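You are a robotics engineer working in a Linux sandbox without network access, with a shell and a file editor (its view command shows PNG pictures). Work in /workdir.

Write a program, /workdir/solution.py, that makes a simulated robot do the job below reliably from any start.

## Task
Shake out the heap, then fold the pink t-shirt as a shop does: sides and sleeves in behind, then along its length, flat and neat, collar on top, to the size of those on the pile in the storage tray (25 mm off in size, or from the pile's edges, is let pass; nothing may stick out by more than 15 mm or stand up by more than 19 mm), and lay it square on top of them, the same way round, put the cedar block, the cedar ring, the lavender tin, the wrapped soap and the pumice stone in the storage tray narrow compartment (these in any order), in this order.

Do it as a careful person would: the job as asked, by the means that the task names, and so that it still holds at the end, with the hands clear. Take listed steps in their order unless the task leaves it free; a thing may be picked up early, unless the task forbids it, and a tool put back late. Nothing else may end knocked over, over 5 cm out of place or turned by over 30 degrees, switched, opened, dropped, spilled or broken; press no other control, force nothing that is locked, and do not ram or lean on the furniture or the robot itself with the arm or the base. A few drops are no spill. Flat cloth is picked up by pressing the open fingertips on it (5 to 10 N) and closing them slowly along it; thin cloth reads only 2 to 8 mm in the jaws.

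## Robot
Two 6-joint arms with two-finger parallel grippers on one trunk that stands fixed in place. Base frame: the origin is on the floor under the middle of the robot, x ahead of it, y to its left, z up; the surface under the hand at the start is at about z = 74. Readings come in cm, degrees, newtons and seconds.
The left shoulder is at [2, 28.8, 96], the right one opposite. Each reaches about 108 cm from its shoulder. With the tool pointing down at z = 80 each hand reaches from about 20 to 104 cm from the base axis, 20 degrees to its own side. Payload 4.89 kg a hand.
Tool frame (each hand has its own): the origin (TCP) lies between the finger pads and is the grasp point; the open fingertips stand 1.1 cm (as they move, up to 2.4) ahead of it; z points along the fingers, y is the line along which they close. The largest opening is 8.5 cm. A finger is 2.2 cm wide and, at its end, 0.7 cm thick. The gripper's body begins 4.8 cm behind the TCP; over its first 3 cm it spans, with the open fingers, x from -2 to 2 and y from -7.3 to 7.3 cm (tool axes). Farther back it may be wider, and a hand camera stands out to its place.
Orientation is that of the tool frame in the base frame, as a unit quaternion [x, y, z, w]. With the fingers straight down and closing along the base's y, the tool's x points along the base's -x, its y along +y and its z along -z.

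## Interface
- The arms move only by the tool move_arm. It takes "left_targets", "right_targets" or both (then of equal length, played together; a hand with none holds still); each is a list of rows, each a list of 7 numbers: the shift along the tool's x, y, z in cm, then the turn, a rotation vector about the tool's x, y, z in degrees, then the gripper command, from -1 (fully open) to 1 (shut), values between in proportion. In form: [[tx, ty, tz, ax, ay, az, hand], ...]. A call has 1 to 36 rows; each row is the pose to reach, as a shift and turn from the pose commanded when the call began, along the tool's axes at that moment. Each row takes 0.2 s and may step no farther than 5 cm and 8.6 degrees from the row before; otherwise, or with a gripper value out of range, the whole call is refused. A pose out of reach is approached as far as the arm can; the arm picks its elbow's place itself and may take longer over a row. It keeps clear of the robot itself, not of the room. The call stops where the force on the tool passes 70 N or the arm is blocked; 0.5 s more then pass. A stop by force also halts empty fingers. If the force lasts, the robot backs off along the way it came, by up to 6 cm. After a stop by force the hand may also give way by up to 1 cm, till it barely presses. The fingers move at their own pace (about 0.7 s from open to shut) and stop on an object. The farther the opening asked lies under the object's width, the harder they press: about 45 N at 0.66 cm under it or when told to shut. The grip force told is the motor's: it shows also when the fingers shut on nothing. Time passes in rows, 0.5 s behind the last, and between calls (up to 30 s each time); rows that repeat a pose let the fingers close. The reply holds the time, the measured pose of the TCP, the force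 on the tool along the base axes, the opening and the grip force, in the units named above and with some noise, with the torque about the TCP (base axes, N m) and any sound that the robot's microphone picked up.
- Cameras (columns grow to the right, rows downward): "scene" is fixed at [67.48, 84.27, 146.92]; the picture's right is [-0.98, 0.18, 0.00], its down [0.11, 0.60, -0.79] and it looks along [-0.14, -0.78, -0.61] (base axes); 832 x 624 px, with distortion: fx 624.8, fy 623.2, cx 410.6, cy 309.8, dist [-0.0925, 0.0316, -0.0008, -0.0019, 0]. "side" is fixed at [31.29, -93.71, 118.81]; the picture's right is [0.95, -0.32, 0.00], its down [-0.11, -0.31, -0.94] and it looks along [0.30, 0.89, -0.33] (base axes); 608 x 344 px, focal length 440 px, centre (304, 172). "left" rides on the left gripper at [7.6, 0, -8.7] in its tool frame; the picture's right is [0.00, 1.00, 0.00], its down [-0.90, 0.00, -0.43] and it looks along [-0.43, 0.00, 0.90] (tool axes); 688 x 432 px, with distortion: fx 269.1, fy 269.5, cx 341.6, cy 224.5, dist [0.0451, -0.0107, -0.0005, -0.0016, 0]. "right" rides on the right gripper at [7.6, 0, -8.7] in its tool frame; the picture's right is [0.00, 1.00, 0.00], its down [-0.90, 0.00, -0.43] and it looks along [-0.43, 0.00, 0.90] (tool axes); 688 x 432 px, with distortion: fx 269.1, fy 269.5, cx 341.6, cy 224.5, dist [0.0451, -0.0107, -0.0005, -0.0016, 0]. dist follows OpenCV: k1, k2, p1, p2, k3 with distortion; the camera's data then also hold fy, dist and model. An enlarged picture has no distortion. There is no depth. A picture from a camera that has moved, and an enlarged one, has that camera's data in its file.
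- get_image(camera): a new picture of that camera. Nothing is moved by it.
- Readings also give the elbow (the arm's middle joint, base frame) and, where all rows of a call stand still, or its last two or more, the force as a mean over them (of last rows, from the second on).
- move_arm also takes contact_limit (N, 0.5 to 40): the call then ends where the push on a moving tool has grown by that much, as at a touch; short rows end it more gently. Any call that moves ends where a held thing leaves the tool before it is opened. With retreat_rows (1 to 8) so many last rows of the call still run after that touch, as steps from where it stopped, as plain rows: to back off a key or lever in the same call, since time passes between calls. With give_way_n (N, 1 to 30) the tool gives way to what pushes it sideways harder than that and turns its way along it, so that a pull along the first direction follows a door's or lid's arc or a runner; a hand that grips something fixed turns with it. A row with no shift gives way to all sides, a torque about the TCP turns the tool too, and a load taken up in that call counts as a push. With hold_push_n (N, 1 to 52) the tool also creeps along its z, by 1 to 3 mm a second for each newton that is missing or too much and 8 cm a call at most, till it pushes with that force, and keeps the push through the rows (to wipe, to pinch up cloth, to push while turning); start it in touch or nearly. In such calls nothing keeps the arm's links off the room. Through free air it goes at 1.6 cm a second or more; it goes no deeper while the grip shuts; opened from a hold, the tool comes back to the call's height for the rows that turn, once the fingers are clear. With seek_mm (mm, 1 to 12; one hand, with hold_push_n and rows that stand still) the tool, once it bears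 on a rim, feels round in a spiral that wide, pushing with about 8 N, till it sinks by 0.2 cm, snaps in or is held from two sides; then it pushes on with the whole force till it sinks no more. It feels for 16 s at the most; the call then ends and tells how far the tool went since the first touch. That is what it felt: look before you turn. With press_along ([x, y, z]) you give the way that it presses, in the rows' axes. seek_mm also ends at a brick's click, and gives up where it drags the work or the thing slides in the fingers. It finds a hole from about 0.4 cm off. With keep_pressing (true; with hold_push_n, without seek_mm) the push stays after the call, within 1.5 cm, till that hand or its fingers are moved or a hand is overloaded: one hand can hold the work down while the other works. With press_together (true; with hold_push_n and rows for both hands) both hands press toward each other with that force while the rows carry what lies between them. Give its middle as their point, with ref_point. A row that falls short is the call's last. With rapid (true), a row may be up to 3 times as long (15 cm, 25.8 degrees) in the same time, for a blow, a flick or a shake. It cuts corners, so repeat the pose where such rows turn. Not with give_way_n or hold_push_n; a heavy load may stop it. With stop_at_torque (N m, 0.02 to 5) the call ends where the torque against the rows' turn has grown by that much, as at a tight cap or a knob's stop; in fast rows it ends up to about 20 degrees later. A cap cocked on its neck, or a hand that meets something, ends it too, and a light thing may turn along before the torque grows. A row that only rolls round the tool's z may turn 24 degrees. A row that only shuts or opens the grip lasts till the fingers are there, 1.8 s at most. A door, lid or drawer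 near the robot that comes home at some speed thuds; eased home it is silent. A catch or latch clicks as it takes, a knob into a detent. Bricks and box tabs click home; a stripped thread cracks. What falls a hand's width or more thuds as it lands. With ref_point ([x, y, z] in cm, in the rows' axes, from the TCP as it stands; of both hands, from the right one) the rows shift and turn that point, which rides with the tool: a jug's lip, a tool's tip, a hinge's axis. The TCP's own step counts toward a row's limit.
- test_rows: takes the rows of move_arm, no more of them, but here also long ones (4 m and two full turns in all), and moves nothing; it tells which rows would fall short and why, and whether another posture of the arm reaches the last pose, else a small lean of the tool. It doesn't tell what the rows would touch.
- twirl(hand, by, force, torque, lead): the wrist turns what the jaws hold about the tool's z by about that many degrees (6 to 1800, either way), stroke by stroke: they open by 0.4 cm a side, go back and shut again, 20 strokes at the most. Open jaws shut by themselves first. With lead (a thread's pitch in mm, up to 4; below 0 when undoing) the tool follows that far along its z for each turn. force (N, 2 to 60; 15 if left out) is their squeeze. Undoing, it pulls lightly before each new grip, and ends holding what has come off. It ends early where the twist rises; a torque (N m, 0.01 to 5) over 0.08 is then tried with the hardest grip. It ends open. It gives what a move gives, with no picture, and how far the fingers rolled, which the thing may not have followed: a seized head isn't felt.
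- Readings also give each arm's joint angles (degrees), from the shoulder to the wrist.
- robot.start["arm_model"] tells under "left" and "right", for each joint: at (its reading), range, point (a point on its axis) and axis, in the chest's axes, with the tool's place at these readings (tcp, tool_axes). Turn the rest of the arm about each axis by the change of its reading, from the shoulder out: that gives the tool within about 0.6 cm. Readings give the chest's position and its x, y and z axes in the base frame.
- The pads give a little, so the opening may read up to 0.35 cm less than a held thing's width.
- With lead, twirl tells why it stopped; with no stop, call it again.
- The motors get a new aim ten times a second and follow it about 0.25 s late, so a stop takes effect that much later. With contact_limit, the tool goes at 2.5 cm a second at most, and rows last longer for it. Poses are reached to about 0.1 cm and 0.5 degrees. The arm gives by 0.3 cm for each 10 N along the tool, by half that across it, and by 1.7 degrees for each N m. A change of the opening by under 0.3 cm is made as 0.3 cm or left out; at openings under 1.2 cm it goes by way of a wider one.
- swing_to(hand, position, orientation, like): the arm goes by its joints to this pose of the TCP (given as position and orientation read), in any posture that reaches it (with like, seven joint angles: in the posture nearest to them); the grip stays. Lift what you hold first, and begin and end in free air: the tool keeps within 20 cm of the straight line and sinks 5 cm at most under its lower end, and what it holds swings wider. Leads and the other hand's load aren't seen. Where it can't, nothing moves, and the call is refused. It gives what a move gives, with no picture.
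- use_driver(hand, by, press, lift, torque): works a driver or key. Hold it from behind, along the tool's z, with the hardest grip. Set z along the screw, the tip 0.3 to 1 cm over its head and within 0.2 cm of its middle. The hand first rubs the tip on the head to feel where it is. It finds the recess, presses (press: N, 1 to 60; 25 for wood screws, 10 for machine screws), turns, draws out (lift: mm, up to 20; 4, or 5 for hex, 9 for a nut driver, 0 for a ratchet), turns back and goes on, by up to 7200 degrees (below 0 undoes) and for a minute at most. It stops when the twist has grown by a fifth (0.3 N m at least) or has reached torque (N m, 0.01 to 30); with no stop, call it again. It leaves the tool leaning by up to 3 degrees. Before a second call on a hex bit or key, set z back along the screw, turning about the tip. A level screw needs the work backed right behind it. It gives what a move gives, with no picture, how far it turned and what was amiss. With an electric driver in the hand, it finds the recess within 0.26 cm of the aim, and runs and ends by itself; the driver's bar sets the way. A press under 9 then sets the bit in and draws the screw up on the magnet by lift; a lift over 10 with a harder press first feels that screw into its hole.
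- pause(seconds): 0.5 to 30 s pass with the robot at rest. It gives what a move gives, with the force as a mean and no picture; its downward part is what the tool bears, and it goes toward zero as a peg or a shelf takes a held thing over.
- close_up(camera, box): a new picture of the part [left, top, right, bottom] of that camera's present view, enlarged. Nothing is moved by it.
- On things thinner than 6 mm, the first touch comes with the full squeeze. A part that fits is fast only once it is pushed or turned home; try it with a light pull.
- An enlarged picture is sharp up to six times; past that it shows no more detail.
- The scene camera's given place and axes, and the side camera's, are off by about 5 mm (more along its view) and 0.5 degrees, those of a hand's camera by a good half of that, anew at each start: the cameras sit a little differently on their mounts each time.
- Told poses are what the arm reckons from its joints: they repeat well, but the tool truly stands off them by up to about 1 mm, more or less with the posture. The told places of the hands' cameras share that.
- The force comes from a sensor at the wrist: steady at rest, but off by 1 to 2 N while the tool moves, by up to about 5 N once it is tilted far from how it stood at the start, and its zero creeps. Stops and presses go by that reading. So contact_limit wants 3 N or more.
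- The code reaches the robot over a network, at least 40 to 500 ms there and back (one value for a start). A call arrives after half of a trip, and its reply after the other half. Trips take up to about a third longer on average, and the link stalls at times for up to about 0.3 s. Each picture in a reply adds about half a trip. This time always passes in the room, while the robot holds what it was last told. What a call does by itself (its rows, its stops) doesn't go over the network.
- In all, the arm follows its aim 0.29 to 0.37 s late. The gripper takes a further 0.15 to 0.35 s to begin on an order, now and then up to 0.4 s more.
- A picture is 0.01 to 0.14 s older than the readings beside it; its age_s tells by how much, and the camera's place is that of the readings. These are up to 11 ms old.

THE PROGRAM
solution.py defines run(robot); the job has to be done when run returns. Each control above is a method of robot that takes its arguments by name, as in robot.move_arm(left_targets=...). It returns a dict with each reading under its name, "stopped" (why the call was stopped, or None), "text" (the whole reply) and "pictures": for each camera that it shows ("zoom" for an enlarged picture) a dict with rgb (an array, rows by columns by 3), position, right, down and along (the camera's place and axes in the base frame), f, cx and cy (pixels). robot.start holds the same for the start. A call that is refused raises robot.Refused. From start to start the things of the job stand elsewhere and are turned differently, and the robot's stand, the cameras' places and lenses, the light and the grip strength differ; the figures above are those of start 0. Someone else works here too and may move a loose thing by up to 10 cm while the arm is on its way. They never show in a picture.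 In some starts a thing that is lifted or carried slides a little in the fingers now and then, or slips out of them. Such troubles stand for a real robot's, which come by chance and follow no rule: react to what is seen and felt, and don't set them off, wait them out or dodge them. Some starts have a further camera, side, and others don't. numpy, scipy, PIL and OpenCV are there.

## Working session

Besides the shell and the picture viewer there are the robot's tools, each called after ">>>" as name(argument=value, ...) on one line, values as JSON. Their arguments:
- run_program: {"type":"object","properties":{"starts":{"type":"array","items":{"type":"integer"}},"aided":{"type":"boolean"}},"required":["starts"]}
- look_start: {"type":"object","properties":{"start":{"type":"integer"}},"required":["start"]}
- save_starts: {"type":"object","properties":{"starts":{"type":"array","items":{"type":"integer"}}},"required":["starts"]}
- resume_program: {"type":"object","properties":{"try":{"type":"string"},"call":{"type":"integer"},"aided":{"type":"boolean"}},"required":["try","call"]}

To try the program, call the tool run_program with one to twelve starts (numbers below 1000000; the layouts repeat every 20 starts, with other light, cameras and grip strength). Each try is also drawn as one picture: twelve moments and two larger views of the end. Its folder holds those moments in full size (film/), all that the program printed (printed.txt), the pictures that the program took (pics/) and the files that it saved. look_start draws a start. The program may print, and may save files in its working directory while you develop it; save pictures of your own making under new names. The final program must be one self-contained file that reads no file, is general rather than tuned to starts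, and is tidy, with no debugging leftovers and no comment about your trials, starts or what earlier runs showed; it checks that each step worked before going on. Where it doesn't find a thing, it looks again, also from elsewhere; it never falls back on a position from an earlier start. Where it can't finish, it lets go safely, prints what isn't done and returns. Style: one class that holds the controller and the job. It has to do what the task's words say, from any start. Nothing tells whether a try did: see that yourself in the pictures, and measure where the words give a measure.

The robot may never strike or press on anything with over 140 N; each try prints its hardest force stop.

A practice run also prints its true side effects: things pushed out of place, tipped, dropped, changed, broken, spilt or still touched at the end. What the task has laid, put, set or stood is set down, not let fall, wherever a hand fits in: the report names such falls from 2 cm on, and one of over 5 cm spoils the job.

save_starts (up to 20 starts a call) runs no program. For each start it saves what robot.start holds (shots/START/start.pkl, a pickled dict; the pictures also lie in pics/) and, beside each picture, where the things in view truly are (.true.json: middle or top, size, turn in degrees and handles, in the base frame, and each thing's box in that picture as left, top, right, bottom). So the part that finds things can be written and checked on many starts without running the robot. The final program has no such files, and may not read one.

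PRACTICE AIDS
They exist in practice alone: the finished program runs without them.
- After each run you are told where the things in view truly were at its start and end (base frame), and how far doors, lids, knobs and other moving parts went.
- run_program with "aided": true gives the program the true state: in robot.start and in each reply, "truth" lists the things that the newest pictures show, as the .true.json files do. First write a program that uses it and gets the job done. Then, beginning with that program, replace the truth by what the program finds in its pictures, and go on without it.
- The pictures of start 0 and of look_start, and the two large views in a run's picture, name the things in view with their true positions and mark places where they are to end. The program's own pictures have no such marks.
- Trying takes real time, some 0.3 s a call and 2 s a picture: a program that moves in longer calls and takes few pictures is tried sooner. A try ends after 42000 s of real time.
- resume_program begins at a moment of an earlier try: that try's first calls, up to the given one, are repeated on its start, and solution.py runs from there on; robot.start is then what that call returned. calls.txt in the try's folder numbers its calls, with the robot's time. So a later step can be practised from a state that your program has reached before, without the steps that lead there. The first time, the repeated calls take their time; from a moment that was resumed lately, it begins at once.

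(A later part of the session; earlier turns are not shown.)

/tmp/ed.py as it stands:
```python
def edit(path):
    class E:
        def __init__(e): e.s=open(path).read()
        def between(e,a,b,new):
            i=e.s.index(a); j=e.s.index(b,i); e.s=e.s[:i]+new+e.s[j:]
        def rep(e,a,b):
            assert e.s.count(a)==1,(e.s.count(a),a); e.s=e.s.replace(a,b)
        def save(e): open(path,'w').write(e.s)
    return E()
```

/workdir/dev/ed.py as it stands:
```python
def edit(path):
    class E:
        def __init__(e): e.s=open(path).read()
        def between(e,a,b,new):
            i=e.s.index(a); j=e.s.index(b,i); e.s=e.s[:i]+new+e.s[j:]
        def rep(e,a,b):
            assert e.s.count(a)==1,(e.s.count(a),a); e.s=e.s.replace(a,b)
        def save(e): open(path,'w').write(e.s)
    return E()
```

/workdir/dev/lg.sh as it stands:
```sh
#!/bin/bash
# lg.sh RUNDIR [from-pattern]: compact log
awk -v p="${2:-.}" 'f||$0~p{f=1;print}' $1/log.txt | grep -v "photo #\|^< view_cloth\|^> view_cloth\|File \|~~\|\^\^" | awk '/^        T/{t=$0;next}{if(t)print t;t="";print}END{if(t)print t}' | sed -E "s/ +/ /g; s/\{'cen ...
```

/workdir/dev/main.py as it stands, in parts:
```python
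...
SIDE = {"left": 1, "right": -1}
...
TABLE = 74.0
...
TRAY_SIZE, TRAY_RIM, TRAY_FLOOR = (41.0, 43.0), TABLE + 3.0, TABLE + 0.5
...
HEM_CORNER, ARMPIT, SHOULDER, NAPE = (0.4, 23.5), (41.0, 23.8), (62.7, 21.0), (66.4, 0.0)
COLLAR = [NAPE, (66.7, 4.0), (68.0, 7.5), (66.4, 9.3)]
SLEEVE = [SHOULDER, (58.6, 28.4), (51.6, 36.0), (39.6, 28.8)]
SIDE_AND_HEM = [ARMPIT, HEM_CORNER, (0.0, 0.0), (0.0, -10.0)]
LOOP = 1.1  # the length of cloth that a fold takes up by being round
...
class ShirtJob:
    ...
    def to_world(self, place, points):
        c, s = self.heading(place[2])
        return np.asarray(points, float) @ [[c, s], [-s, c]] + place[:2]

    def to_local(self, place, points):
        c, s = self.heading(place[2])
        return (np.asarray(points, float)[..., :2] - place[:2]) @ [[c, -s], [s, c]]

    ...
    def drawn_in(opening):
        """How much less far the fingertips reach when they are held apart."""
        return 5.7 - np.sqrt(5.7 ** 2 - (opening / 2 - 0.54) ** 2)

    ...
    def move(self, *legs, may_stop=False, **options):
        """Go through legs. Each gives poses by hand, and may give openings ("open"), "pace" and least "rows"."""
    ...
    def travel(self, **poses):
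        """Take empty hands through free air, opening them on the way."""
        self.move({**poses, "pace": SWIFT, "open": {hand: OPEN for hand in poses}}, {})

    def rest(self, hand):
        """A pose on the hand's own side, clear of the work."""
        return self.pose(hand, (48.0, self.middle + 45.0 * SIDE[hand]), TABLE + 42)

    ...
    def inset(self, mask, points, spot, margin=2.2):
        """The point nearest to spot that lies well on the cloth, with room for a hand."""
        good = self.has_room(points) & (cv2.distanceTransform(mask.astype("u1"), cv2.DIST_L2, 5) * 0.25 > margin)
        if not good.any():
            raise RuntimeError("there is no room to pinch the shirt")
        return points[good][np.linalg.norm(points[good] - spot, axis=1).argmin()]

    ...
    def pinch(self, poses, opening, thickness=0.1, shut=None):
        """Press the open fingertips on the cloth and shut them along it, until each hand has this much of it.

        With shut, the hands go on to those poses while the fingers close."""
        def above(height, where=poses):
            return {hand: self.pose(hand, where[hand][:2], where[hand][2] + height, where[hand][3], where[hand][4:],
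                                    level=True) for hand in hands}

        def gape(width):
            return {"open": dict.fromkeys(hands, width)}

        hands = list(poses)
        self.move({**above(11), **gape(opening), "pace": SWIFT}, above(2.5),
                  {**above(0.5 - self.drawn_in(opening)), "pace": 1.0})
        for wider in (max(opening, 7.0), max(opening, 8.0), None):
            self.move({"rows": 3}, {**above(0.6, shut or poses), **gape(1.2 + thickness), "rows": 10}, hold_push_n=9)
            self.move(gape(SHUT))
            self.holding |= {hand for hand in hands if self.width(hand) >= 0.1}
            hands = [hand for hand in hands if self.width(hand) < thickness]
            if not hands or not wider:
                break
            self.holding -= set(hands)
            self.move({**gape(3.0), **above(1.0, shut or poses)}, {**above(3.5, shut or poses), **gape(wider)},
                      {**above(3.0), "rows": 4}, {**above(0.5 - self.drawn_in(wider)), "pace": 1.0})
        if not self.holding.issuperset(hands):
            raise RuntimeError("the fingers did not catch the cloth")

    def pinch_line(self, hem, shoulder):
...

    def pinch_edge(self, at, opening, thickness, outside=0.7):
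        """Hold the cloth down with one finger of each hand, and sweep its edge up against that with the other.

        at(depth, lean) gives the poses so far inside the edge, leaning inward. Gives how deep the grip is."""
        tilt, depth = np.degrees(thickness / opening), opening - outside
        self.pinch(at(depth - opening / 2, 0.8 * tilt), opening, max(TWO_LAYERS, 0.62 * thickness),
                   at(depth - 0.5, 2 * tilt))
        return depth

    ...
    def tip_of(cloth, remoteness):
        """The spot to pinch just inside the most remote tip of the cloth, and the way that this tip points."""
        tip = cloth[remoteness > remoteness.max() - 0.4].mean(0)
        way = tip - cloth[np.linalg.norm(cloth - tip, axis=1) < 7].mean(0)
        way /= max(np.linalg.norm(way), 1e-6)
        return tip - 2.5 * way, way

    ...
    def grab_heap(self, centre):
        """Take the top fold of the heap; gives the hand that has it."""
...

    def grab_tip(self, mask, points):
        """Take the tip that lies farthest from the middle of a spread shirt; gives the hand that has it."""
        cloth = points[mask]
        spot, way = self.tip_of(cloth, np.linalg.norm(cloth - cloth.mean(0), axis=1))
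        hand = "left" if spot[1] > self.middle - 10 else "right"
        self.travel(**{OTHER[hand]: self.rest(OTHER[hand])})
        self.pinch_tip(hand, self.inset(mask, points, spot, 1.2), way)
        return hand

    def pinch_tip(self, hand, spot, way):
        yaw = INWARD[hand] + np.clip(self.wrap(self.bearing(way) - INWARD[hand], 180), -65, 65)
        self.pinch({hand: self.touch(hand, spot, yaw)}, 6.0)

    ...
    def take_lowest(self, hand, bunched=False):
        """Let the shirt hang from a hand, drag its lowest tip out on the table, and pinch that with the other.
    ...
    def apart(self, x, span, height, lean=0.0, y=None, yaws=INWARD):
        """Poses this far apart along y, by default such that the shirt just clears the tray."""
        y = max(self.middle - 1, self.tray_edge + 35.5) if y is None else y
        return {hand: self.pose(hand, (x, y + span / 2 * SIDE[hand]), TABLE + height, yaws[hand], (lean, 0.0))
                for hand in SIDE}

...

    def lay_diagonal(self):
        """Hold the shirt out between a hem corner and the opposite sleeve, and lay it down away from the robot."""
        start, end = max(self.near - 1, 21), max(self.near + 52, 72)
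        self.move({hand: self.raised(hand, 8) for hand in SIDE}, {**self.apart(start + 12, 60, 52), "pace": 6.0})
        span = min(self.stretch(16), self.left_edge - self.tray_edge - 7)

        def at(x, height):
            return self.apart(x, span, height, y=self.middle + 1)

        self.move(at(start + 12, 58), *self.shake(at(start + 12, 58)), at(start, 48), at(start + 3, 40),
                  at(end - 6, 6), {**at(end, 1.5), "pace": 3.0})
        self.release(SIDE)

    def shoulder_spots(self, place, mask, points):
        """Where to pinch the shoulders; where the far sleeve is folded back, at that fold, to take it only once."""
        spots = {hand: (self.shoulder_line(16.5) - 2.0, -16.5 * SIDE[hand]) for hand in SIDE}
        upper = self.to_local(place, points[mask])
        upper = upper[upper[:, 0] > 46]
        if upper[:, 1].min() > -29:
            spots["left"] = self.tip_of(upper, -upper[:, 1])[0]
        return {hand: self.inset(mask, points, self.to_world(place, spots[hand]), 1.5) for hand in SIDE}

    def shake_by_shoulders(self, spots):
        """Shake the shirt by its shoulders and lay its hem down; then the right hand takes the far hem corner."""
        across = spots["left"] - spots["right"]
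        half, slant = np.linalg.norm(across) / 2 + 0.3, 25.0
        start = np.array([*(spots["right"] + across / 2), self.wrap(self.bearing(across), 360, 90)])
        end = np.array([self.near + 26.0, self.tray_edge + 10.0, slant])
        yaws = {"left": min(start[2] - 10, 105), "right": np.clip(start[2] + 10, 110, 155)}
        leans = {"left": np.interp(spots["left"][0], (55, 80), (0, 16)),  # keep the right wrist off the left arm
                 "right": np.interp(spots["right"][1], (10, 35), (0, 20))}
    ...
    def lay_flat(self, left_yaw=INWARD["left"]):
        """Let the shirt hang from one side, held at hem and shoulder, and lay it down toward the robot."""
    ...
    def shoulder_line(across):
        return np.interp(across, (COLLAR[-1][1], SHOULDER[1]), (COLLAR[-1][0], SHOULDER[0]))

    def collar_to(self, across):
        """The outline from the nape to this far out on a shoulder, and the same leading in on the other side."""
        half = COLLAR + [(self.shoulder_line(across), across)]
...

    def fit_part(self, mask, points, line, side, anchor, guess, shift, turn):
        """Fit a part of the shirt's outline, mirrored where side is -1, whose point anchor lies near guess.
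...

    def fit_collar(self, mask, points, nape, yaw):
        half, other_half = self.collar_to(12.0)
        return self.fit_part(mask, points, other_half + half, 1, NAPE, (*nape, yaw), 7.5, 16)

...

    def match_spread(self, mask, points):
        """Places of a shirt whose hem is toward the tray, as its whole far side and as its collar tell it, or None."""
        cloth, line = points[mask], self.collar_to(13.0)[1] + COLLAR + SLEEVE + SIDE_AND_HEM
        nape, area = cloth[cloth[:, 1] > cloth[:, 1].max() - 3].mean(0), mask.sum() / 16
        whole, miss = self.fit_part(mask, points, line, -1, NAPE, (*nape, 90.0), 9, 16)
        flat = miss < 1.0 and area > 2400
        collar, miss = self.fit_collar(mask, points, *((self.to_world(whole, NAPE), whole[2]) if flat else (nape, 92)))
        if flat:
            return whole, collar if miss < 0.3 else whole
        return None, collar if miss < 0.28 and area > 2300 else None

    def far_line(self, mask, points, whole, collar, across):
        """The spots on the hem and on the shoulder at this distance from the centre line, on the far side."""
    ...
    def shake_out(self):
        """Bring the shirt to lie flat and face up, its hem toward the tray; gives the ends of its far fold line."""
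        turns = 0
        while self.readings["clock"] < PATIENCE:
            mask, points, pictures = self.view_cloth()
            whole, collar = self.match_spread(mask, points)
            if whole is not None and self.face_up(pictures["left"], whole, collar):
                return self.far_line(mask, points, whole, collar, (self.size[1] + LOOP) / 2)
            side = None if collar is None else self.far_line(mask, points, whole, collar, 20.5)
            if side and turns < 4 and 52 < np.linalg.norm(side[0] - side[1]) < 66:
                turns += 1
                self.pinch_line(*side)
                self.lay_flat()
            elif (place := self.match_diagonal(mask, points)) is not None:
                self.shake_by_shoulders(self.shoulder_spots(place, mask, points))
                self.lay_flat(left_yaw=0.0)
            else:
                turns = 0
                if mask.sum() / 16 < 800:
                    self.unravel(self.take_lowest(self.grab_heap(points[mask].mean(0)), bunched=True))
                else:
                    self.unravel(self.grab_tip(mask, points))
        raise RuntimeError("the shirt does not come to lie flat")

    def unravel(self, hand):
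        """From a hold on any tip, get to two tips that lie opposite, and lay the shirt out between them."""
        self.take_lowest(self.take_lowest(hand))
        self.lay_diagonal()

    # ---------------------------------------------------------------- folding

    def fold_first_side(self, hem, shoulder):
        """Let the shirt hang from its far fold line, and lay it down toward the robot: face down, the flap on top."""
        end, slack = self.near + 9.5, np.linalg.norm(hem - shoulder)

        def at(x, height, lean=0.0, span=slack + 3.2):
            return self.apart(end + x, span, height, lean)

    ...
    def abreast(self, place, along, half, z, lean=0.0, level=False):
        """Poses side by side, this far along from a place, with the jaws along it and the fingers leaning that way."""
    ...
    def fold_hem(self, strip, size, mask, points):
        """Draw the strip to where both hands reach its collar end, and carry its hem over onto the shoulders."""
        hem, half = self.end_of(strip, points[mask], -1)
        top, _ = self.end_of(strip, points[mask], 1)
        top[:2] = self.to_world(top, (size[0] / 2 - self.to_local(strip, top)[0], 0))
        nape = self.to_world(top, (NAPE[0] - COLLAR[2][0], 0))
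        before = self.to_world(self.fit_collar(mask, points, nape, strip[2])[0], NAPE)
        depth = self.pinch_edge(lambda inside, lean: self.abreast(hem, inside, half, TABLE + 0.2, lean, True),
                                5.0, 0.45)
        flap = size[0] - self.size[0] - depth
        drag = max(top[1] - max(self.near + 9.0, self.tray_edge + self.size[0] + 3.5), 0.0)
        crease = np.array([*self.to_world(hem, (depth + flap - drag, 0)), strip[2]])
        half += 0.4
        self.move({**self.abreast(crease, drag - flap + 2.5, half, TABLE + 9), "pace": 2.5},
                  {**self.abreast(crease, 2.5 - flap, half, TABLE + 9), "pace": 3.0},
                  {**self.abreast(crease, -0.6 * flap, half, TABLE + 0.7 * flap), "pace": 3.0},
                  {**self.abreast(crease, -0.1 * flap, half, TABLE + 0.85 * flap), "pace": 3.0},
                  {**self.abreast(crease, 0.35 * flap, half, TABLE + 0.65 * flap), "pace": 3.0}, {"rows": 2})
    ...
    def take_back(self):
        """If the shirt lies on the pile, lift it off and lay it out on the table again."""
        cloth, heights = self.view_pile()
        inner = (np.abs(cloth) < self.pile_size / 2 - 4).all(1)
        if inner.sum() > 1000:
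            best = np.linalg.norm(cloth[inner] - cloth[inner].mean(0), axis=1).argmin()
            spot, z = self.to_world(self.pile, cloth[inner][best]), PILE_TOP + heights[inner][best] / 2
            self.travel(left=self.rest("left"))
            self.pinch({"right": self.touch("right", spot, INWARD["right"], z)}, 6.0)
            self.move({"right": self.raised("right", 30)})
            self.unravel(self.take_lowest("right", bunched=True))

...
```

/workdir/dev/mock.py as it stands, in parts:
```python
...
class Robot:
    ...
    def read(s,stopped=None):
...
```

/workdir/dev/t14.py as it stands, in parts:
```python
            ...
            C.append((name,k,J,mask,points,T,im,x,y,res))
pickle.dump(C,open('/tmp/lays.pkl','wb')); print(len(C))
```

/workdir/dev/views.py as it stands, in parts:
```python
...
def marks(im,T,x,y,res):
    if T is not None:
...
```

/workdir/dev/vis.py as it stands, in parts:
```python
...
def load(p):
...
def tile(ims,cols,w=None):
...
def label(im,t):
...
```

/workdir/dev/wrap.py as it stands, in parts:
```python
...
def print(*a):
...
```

View /workdir/dev/o.png

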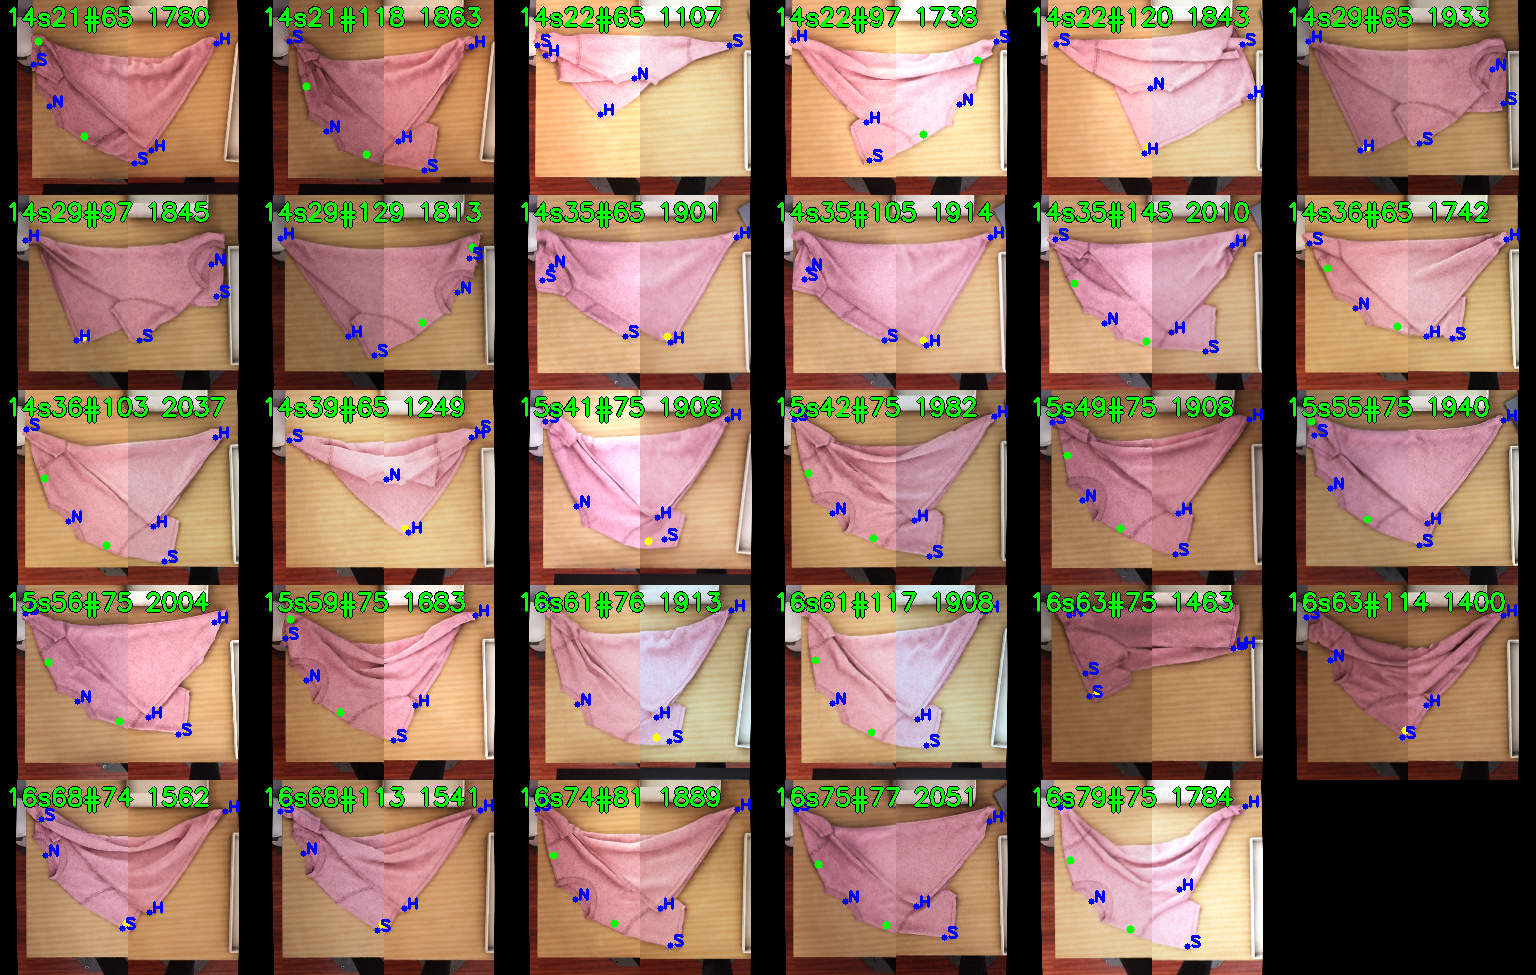

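```bash
cd /workdir; cat > dev/t16.py <<'EOF'
from cases import *
from main import *
C=pickle.load(open('/tmp/lays.pkl','rb')); ims=[]
for name,k,J,mask,points,T,im,x,y,res in C:
    px=lambda p:(int((y[1]-p[1])/res),int((x[1]-p[0])/res))
    cloth=points[mask]; area=mask.sum()/16
    if k=='lay_diagonal':
        line=J.collar_to(18.0)[1] + COLLAR + SLEEVE
        fits = [J.fit_part(mask, points, line, side, SHOULDER,(np.percentile(cloth[:, 0], 1), cloth[:, 1].mean(), 135.0 * side), 18, 28) for side in (1, -1)]
        place,miss=min(fits,key=lambda f:f[1]); half,oh=J.collar_to(17.0)
        c,m=J.fit_part(mask, points, oh+half, 1, NAPE, (*J.to_world(place,NAPE), place[2]), 7.5, 16)
        print(name,int(area),'%.2f %.2f nape err %.1f'%(miss,m,np.linalg.norm(J.to_world(c,NAPE)-T[4][:2])),end=' | ')
        continue
    line = J.collar_to(13.0)[1] + COLLAR + SLEEVE + SIDE_AND_HEM
    nape=cloth[cloth[:, 1] > cloth[:, 1].max() - 3].mean(0)
    whole, miss = J.fit_part(mask, points, line, -1, NAPE, (*nape, 90.0), 9, 16)
    col, m2 = J.fit_collar(mask, points, *((J.to_world(whole, NAPE), whole[2]) if miss<1 else (nape, 92)))
    w,c=J.match_spread(mask,points)
    if c is not None:
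        for s in J.far_line(mask,points,w,c,20.5): cv2.circle(im,px(s),4,(0,255,0),-1)
    im=label(marks(im,T,x,y,res),name+' %d'%area); cv2.putText(im,'%.2f %.2f'%(miss,m2),(60,190),0,.6,(0,255,0),2); ims.append(im)
save('dev/o.png',tile(ims,6))
EOF
python3 dev/t16.py
```

```text
14s21#65 1780 0.44 0.23 nape err 0.3 | 14s21#118 1863 0.48 0.25 nape err 0.2 | 14s22#65 1107 1.33 0.87 nape err 31.6 | 14s22#97 1738 0.37 0.17 nape err 0.4 | 14s22#120 1843 0.97 0.61 nape err 28.3 | 14s29#65 1933 1.22 0.85 nape err 29.9 | 14s29#97 1845 1.31 0.75 nape err 27.8 | 14s29#129 1813 0.54 0.22 nape err 0.4 | 14s35#65 1901 1.11 0.49 nape err 23.6 | 14s35#105 1914 1.02 0.40 nape err 24.9 | 14s35#145 2010 0.37 0.13 nape err 0.9 | 14s36#65 1742 0.35 0.24 nape err 0.4 | 14s36#103 2037 0.31 0.17 nape err 0.5 | 14s39#65 1249 0.89 0.57 nape err 25.8 | 15s41#75 1908 1.01 0.50 nape err 2.4 | 15s42#75 1982 0.34 0.21 nape err 0.3 | 15s49#75 1908 0.41 0.24 nape err 0.5 | 15s55#75 1940 0.23 0.12 nape err 0.2 | 15s56#75 2004 0.37 0.15 nape err 0.4 | 15s59#75 1683 0.28 0.23 nape err 0.6 | 16s61#76 1913 0.73 0.22 nape err 0.2 | 16s61#117 1908 0.46 0.21 nape err 0.2 | 16s63#75 1463 1.38 0.82 nape err 42.0 | 16s63#114 1400 0.56 0.66 nape err 0.7 | 16s68#74 1562 0.51 0.21 nape err 0.5 | 16s68#113 1541 0.44 0.30 nape err 0.3 | 16s74#81 1889 0.34 0.18 nape err 0.1 | 16s75#77 2051 0.42 0.15 nape err 0.9 | 16s79#75 1784 0.33 0.19 nape err 0.4 | 
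```

View /workdir/dev/o.png

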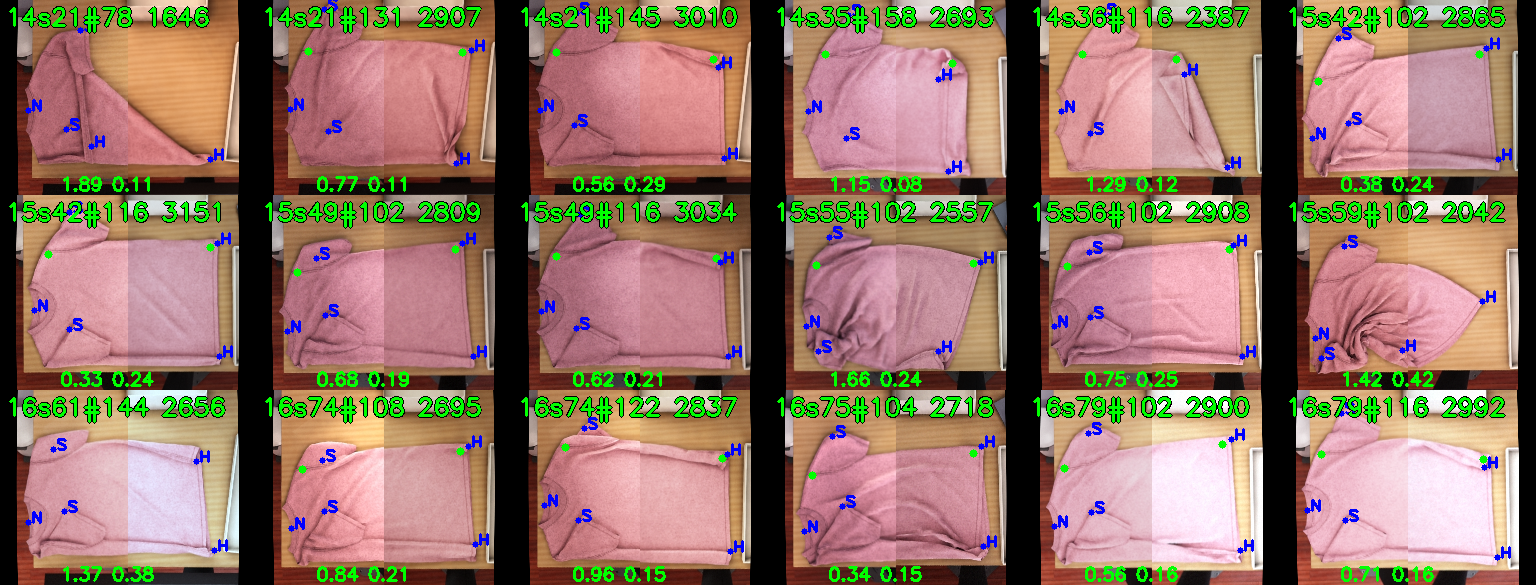

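```bash
cd /workdir; cat > dev/t17.py <<'EOF'
from cases import *
from main import *
C=pickle.load(open('/tmp/lays.pkl','rb'))
for name,k,J,mask,points,T,im,x,y,res in C:
    if k!='lay_flat': continue
    w,c=J.match_spread(mask,points)
    if w is None: continue
    L=J.to_local(w,points[mask]); H=J.to_local(w,T[:2]); H=H[np.argsort(H[:,1])]
    h0=L[np.abs(L[:,1])<1,0].min()
    e=lambda a:(L[np.abs(L[:,0]-a)<.6,1].min(),L[np.abs(L[:,0]-a)<.6,1].max())
    f,n=e(h0+3)
    uf=min(f,2*f-H[0,1]-(LOOP if H[0,1]-f>1.5 else 0)); un=max(n,2*n-H[1,1]+(LOOP if n-H[1,1]>1.5 else 0))
    hs=np.arange(-16,16.1,2); hl=[L[np.abs(L[:,1]-s)<.5,0].min() for s in hs]
    print(name,'far %.1f near %.1f | corners %.1f %.1f | mid %.1f total %.1f | collar says %.1f | far edge'%(f,n,H[0,1],H[1,1],(uf+un)/2,un-uf,J.to_local(w,c)[1]),np.round([e(a)[0] for a in(10,20,30,36)],1),'near',np.round([e(a)[1] for a in(20,40,55)],1),'nape %.1f'%J.to_local(w,T[4])[1],'hem yaw %.1f'%np.degrees(np.polyfit(hs,hl,1)[0]))
EOF
python3 dev/t17.py
```

```text
14s21#131 far -22.3 near 20.2 | corners -21.1 19.7 | mid -1.4 total 44.3 | collar says -1.6 | far edge [-23.  -23.6 -23.7 -23.9] near [19.9 21.2 21.2] nape 1.3 hem yaw 8.7
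14s21#145 far -20.4 near 19.6 | corners -15.3 17.3 | mid -1.7 total 49.6 | collar says -1.1 | far edge [-21.5 -23.3 -24.1 -23.7] near [19.7 20.6 20.4] nape 1.4 hem yaw -2.4
15s42#102 far -23.5 near 21.7 | corners -22.2 18.0 | mid 0.8 total 51.3 | collar says -0.5 | far edge [-23.7 -23.8 -23.7 -23.6] near [18.9 16.4 14.8] nape 1.4 hem yaw 2.9
15s42#116 far -23.6 near 21.6 | corners -22.3 18.7 | mid 0.3 total 50.6 | collar says 3.4 | far edge [-23.4 -23.6 -23.7 -23.5] near [21.7 21.  21.6] nape 1.1 hem yaw -0.6
15s49#102 far -23.4 near 22.4 | corners -22.3 18.4 | mid 1.5 total 51.9 | collar says 1.0 | far edge [-23.6 -23.7 -23.9 -24.1] near [19.8 16.3 14.6] nape 1.1 hem yaw 2.9
15s49#116 far -21.2 near 20.4 | corners -18.0 15.9 | mid 0.3 total 51.4 | collar says -0.6 | far edge [-21.9 -23.2 -24.4 -25. ] near [20.1 20.1 21.3] nape 1.6 hem yaw -4.6
15s56#102 far -23.2 near 21.0 | corners -21.9 18.4 | mid 0.1 total 49.0 | collar says 2.3 | far edge [-23.8 -23.7 -23.8 -23.4] near [19.4 18.8 17.6] nape 3.4 hem yaw 1.5
16s74#108 far -23.2 near 19.1 | corners -22.1 13.4 | mid 0.8 total 50.1 | collar says -3.8 | far edge [-23.7 -23.6 -23.7 -24. ] near [17.9 15.9 14.6] nape 1.9 hem yaw 0.9
16s74#122 far -23.0 near 17.9 | corners -21.9 13.0 | mid -0.0 total 48.0 | collar says -3.4 | far edge [-22.5 -23.4 -23.9 -24.7] near [18.2 18.4 19.3] nape 0.5 hem yaw -4.9
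16s75#104 far -23.3 near 17.7 | corners -22.3 13.2 | mid -0.4 total 47.6 | collar says -0.5 | far edge [-23.6 -23.9 -24.3 -24. ] near [15.9 14.7 13.2] nape 0.9 hem yaw 1.8
16s79#102 far -23.6 near 22.3 | corners -22.0 18.0 | mid 0.8 total 54.0 | collar says 0.8 | far edge [-23.7 -24.  -23.5 -23.4] near [20.1 16.9 15.5] nape 0.9 hem yaw 1.6
16s79#116 far -18.3 near 22.0 | corners -13.3 19.5 | mid 0.5 total 50.1 | collar says 0.7 | far edge [-20.8 -23.  -24.5 -24.2] near [20.3 19.  19.1] nape 0.6 hem yaw -1.2
```

```bash
cd /workdir; python3 dev/views.py runs/016_start74:3,4,5; dev/lg.sh runs/016_start74 "> fold_first_side" | grep -v "^ T" | head -42 | cut -c1-190 | grep -v "^ [0-9]*s.*w8\.\|fit_part"
```

```text
> fold_first_side ([57.5 -1.9] [61.8 57.6]) 
> pinch_line ([57.5 -1.9] [61.8 57.6]) 
> pinch ({left:[61.8 57.6 74.0 -94.1 0.0 0.0] right:[57.5 -1.9 74.0 85.9 0.0 0.0]} 6.0 0.280) 
 7086s c247.2 #125 n10 | l [61.8 57.7 74.0 -93.9 0.0 0.0] F[0.1 0.2 -0.1] w6.08 g0 | r [57.4 -1.6 74.0 86.2 0.0 0.2] F[-0.2 0.1 0.9] w6.01 g0 
 7160s c249.3 #126 n13 {hold_push_n:9} stopped in row 5 (right hand): the held thing left the tool; the comma | l [61.8 57.7 73.9 -93.9 0.2 0.2] e0.8 F[-0.2 0.0 2.5] w4.97 g1 | r [57.6 -1.6 
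 7336s c253.5 #127 n9 {hold_push_n:9} | l [61.8 57.7 74.2 -94.2 -0.1 0.1] e0.5 F[-0.4 -0.2 7.2] w1.4 g2 | r [57.6 -1.7 74.3 86.0 0.4 0.4] F[2.8 1.0 7.7] w1.4 g2 
 7604s c259.4 #128 n1 | l [61.8 57.7 74.2 -94.2 0.3 0.2] F[0.1 0.0 6.7] w0.65 g4 | r [57.6 -1.8 74.3 86.0 0.0 0.0] F[1.1 0.5 9.9] w0.4 g24 
 7738s c263.4 #129 n16 | l [83.8 58.2 126.5 -90.0 19.2 7.3] e0.5 F[0.6 -2.8 -0.9] w0.36 g23 | r [83.6 -4.9 126.4 89.8 29.7 9.3] e0.6 F[0.3 3.1 -0.2] w0.36 g24 
 7949s c269.5 #131 n25 | l [33.4 56.7 75.2 -90.1 4.3 0.2] F[-0.2 1.0 0.0] w0.36 g24 | r [33.7 -3.3 75.0 90.0 20.3 0.1] F[1.1 -0.8 1.2] w0.36 g24 
> release ({left:1 right:-1} 3.0) 
 8018s c272.5 #133 n7 | l [33.2 56.6 92.0 -90.0 3.6 0.2] F[0.5 0.2 -0.2] w2.95 g0 | r [32.0 -3.3 92.0 90.0 20.3 0.1] F[0.2 -0.4 -0.5] w2.95 g0 
> fold_second_side ([45.0 27.7 90.0] <(352, 383)> <(352, 383, 2)>) 
> pinch ({left:[73.2 40.8 74.1 -89.0 -2.8 -0.0] right:[64.9 -5.4 74.1 91.0 -2.8 -0.0]} 4.6 0.280 {left:[71.4 40.8 74.1 -89.0 -7.0 -0.1] right:[63.1 -5.5 74.1 91.0 -7.0 -0.1]}) 
 8057s c278.2 #138 n10 | l [73.3 40.8 74.4 -88.9 -2.8 -0.4] F[-0.6 -0.2 -0.1] w4.61 g0 | r [65.1 -5.3 74.3 91.3 -2.5 0.2] F[0.4 0.6 -0.1] w4.64 g0 
 8162s c281.6 #139 n13 {hold_push_n:9} | l [71.5 40.8 74.2 -89.0 -6.8 0.1] e0.5 F[1.6 0.1 6.4] w1.33 g0 | r [63.2 -5.4 74.0 91.0 -6.5 -0.1] e0.7 F[4.3 0.3 7.5] w1.4 g1 
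 8384s c287.4 #140 n1 | l [71.3 40.8 74.2 -88.9 -7.3 0.1] F[-1.5 0.3 9.3] w0.43 g24 | r [63.0 -5.4 74.1 91.1 -7.3 -0.1] F[-0.9 1.6 9.0] w0.36 g9 
 8551s c291.7 #141 n17 | l [46.9 40.4 75.0 -89.1 28.2 0.5] e0.5 F[1.3 1.4 0.3] w0.43 g24 | r [56.8 -5.6 75.1 90.9 35.3 0.3] F[0.7 -0.6 -0.1] w0.32 g7 
> release ({left:1 right:-1} 3.0) 
 8636s c294.9 #143 n7 | l [44.5 40.4 92.0 -89.1 21.0 0.2] F[0.8 0.5 -1.1] w3.02 g0 | r [53.9 -5.7 92.0 91.0 35.3 0.2] F[0.6 -1.2 0.5] w2.99 g0 
> smooth_cuff ([41.4 38.0] [52.0 28.8]) 
 8741s c299.3 #144 n18 | l [44.8 32.4 85.2 -131.2 -16.5 -18.8] F[-0.7 1.0 1.3] w6.98 g0 
> measure_fold ([45.0 27.7 90.0] <(28611, 2)>) 
< measure_fold ([44.0 25.8 94.1] [70.0 27.6]) 
 widths [24.6 28.4 28.4 28.6 28.4 28.8 28.9 28.6 26.9 26.1 26.1 26.3 25.9 25.4
 24.9]
> fold_hem ([44.0 25.8 94.1] [70.0 27.6] <(352, 383)> <(352, 383, 2)>) 
> end_of ([44.0 25.8 94.1] <(28611, 2)> -1) 
< end_of ([46.5 -9.1 94.1] 11.1) 
> end_of ([44.0 25.8 94.1] <(28611, 2)> 1) 
< end_of ([41.7 59.5 94.1] 9.2) 
> pinch ({left:[57.5 -6.5 74.2 4.1 -12.3 4.1] right:[35.4 -8.1 74.2 4.1 -0.3 4.1]} 5.0 0.280 {left:[57.3 -4.5 74.2 4.1 -12.7 10.3] right:[35.2 -6.1 74.2 4.1 -0.7 10.3]}) 
 8777s c305.6 #149 n13 | l [57.5 -6.8 74.7 3.8 -12.2 3.2] e0.5 F[-0.1 -4.5 8.0] w5.72 g4 | r [35.3 -8.2 74.4 4.1 -0.4 4.1] F[0.5 0.5 0.3] w5.0 g0 
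 8899s c309.0 #150 n13 {hold_push_n:9} | l [57.3 -4.3 74.4 4.8 -12.9 10.9] e0.5 F[-0.4 -2.9 9.4] w1.48 g0 | r [35.3 -6.3 74.6 3.9 -0.4 9.7] F[2.2 -5.3 5.3] w1.58 g2 
 8973s c310.8 #151 n1 | l [57.3 -4.2 74.5 4.5 -12.5 11.3] F[0.9 -0.9 9.5] w0.0 g20 | r [35.2 -6.1 74.6 3.1 -0.4 9.4] F[-1.7 1.8 4.5] w1.04 g24 
 9068s c313.7 #152 n10 | l [57.4 -6.8 74.0 3.9 -12.3 3.4] F[-3.4 -2.9 12.2] w7.27 g4 
 9209s c317.3 #154 n13 {hold_push_n:9} | l [57.5 -4.5 74.9 4.4 -12.8 10.6] F[3.0 -2.9 4.5] w1.51 g1 
 9280s c319.0 #156 n1 | l [57.5 -4.5 74.9 4.2 -12.9 10.2] F[2.0 -3.7 3.5] w0.86 g24 
 9382s c321.2 #158 n32 stopped in row 4 (left hand): the held thing left the tool; the comman | l [57.2 -1.8 81.6 5.0 -12.5 3.7] e14.2 F[-0.6 -1.7 -1.6] w0.79 g24 | r [34.8 -3.5 81.6 4.1 -0.
```

View /workdir/dev/o.png

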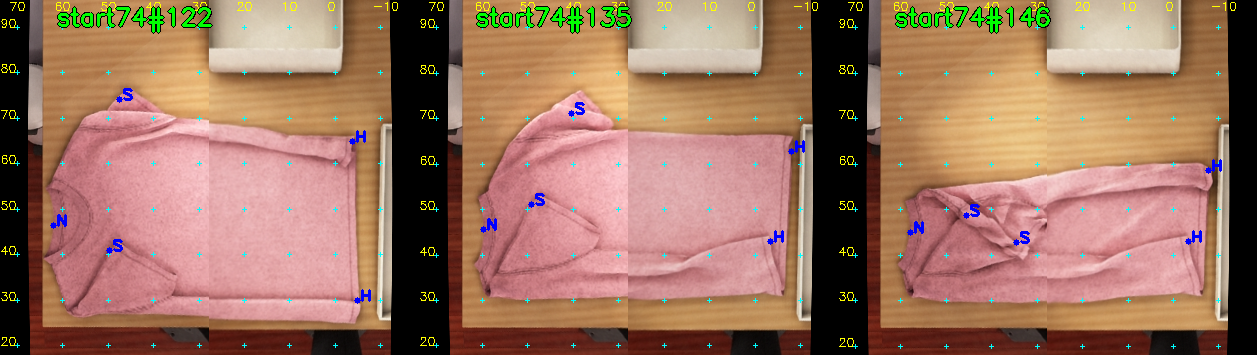

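```bash
cd /workdir; for d in runs/01[0123]_start7 runs/016_start7[459]; do echo -n "$d: "; grep -A1 "> fold_second_side" $d/log.txt | grep fit_part | tr '\n' ' '; echo; done; python3 - <<'EOF'
import sys; sys.path.insert(0,'dev')
from ed import edit
e=edit('dev/main.py')
# --- pinch retries keep the outer finger in place
e.rep('''        With shut, the hands go on to those poses while the fingers close."""''','''        With shut, the hands go on to those poses while the fingers close; a wider grip then widens only that way."""''')
e.rep('''            self.holding -= set(hands)
            self.move({**gape(3.0), **above(1.0, shut or poses)}, {**above(3.5, shut or poses), **gape(wider)},
                      {**above(3.0), "rows": 4}, {**above(0.5 - self.drawn_in(wider)), "pace": 1.0})
''','''            self.holding -= set(hands)
            again = {hand: poses[hand] + (shut[hand] - poses[hand]) * (wider - opening) / (opening - 1)
                     for hand in hands}
            self.move({**gape(3.0), **above(1.0, shut)}, {**above(3.5, shut), **gape(wider)},
                      {**above(3.0, again), "rows": 4}, {**above(0.5 - self.drawn_in(wider), again), "pace": 1.0})
''')
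e.rep('''        hands = list(poses)
''','''        hands, shut = list(poses), shut or poses
''')
e.rep("above(0.6, shut or poses)","above(0.6, shut)")
# --- retry by the nearest tip
e.between('''    def grab_tip(self''','''    def pinch_tip(''','''    def grab_tip(self, mask, points):
        """Take the tip of a spread shirt that lies nearest to the robot; gives the hand that has it."""
        cloth = points[mask]
        spot, way = self.tip_of(cloth, np.linalg.norm(cloth - cloth.mean(0) - (30, 0), axis=1))
        self.travel(right=self.rest("right"))
        self.pinch_tip("left", self.inset(mask, points, spot, 1.2), way)
        return "left"

''')
e.between('''    def shoulder_spots(self''','''    def shake_by_shoulders(''','')
e.between('''    def fit_collar(self''','''    def match_spread(''','''    def fit_collar(self, mask, points, nape, yaw, across=12.0):
        half, other_half = self.collar_to(across)
        return self.fit_part(mask, points, other_half + half, 1, NAPE, (*nape, yaw), 7.5, 16)

    def free_shoulders(self, mask, points):
        """If the shirt lies folded on its diagonal with both shoulders free: where each hand is to pinch one."""
        cloth, line = points[mask], self.collar_to(18.0)[1] + COLLAR + SLEEVE
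        guess = (np.percentile(cloth[:, 0], 1), cloth[:, 1].mean(), 135.0)
        place, miss = self.fit_part(mask, points, line, 1, SHOULDER, guess, 18, 28)
        place, collar_miss = self.fit_collar(mask, points, self.to_world(place, NAPE), place[2], 16.0)
        local = self.to_local(place, cloth)
        sleeves = local[local[:, 0] > 46, 1]
        if miss > 1.1 or collar_miss > 0.4 or min(sleeves.max(initial=0), -sleeves.min(initial=0)) < 28:
            return None
        spots = {hand: self.to_world(place, (self.shoulder_line(16.5) - 2.0, -16.5 * SIDE[hand])) for hand in SIDE}
        return {hand: self.inset(mask, points, spots[hand], 1.5) for hand in SIDE}

''')
e.rep("flat = miss < 1.0 and area > 2400","flat = miss < 0.85 and area > 2400")
e.rep("return None, collar if miss < 0.28 and area > 2300 else None","return None, collar if miss < np.interp(area, (2300, 2600), (0.25, 0.45), left=0.0) else None")
e.between('''            elif (place := self.match_diagonal''','''    # ---------------------------------------------------------------- folding''','''            elif shoulders := self.free_shoulders(mask, points):
                self.shake_by_shoulders(shoulders)
                self.lay_flat(left_yaw=0.0)
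            elif mask.sum() / 16 < 800:
                turns = 0
                self.unravel(self.take_lowest(self.grab_heap(points[mask].mean(0)), bunched=True), 2)
            else:
                turns = 0
                self.unravel(self.grab_tip(mask, points), 1 if mask.sum() / 16 > 1300 else 3)
        raise RuntimeError("the shirt does not come to lie flat")

    def unravel(self, hand, times):
        """Take the lowest tip so many times, to get to two tips that lie opposite, and lay the shirt out by them."""
        for _ in range(times):
            hand = self.take_lowest(hand)
        self.lay_diagonal()

''')
e.rep('self.unravel(self.take_lowest("right", bunched=True))','self.unravel(self.take_lowest("right", bunched=True), 2)')
e.rep("y = max(self.middle - 1, self.tray_edge + 35.5) if y is None else y","y = max(self.middle - 1, self.tray_edge + 35.8) if y is None else y")
# --- hem pinch clear of the tray
e.rep('''        depth = self.pinch_edge(lambda inside, lean: self.abreast(hem, inside, half, TABLE + 0.2, lean, True),
                                5.0, 0.45)
''','''        gap = self.to_local(self.tray, self.to_world(hem, [(0, half), (0, -half)]))[:, 1].min() - TRAY_SIZE[1] / 2
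        depth = self.pinch_edge(lambda inside, lean: self.abreast(hem, inside, half, TABLE + 0.2, lean, True),
                                5.0, 0.45, outside=min(0.7, gap - 2.3))
''')
e.rep('''    def pinch_edge(self, at, opening, thickness, outside=0.7):''','''    def pinch_edge(self, at, opening, thickness, outside=0.7):''')
e.save()
EOF
cat > dev/t15.py <<'EOF'
from cases import *
from main import *
C=pickle.load(open('/tmp/lays.pkl','rb')); ims=[]
for name,k,J,mask,points,T,im,x,y,res in C:
    cloth=points[mask]
    if k!='lay_diagonal':
        w,c=J.match_spread(mask,points); print(name,'flat' if w is not None else 'rough' if c is not None else 'NO', J.free_shoulders(mask,points) is not None,end=' | '); continue
    s=J.free_shoulders(mask,points); t,w=J.tip_of(cloth, np.linalg.norm(cloth - cloth.mean(0) - (30, 0), axis=1)); t=J.inset(mask,points,t,1.2); d=np.linalg.norm(T[:4,:2]-t,axis=1)
    print(name,'OK' if s else 'tip %s %.0f %s'%('HHSS'[d.argmin()],d.min(),t.round()),end=' | ')
EOF
python3 dev/t15.py
```

```text
runs/010_start7: 
runs/011_start7: 
runs/012_start7: 
runs/013_start7: > fit_part (<(352, 379)> <(352, 379, 2)> ((30.0 23.8) (0.4 23.5) (0.000 0.000) (0.000 -10.0)) 1 (0.4 23.5) (71.0 41.7 -90.0) 9 20)  
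runs/016_start74: < fit_part ([27.7 -1.1 74.1] 0.181)  
runs/016_start75: < fit_part ([49.4 -5.0 91.2] 0.193)  
runs/016_start79: < fit_part ([40.3 -22.2 85.7] 0.130)  
14s21#65 tip S 3 [26. 22.] | 14s21#78 NO False | 14s21#118 OK | 14s21#131 flat False | 14s21#145 flat False | 14s22#65 tip H 2 [52. 25.] | 14s22#97 tip S 2 [36. 22.] | 14s22#120 tip H 2 [39. 14.] | 14s29#65 tip H 2 [39. 38.] | 14s29#97 tip H 2 [41. 39.] | 14s29#129 tip S 2 [36. 27.] | 14s35#65 tip H 2 [42. 18.] | 14s35#105 tip H 2 [41. 18.] | 14s35#145 OK | 14s35#158 rough False | 14s36#65 OK | 14s36#103 OK | 14s36#116 rough False | 14s39#65 tip H 2 [38.  1.] | 15s41#75 tip S 2 [29. 14.] | 15s42#75 OK | 15s42#102 flat False | 15s42#116 flat False | 15s49#75 OK | 15s49#102 flat False | 15s49#116 flat False | 15s55#75 tip S 3 [39. 22.] | 15s55#102 rough False | 15s56#75 OK | 15s56#102 flat False | 15s59#75 tip S 2 [33.  5.] | 15s59#102 NO False | 16s61#76 OK | 16s61#117 OK | 16s61#144 rough False | 16s63#75 tip S 3 [54. 43.] | 16s63#114 tip S 3 [41. 24.] | 16s68#74 tip S 2 [41. 13.] | 16s68#113 tip S 3 [41. 13.] | 16s74#81 OK | 16s74#108 flat False | 16s74#122 rough False | 16s75#77 OK | 16s75#104 flat False | 16s79#75 OK | 16s79#102 flat False | 16s79#116 flat False | 
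```

```bash
cd /workdir; python3 -c "import ast;ast.parse(open('dev/main.py').read())"; grep -n "free_shoulders\|def unravel\|gap - 2.3\|set_down" dev/main.py | cut -c1-120; awk 'length>120' dev/main.py; grep -h "> fold_second_side" -A0 runs/016_start7[459]/log.txt; grep -h "smooth_cuff (" runs/016_start7[459]/log.txt
```

```text
859:    def free_shoulders(self, mask, points):
925:            elif shoulders := self.free_shoulders(mask, points):
936:    def unravel(self, hand, times):
1039:                                5.0, 0.45, outside=min(0.7, gap - 2.3))
1239:    def locate_things(self, set_down):
1244:        best = {name: (PLAIN, set_down[name]) if name in set_down else (LIKE, None) for name in THINGS}
1255:        return {**set_down, **places}
1338:        failures, set_down = dict.fromkeys(THINGS, 0), {}
1340:            places = self.locate_things(set_down)
1354:                set_down.pop(name, None)
1355:                set_down[name] = self.carry_thing(name, others(name), places[name], failures[name])
> fold_second_side ([45.0 27.7 90.0] <(352, 383)> <(352, 383, 2)>) 
--
> fold_second_side ([49.0 27.6 90.0] <(348, 384)> <(348, 384, 2)>) 
--
> fold_second_side ([45.0 9.7 90.0] <(348, 371)> <(348, 371, 2)>) 
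> smooth_cuff ([41.4 38.0] [52.0 28.8]) 
> smooth_cuff ([41.7 46.5] [49.1 34.7]) 
> smooth_cuff ([38.5 27.2] [46.2 15.5]) 
```

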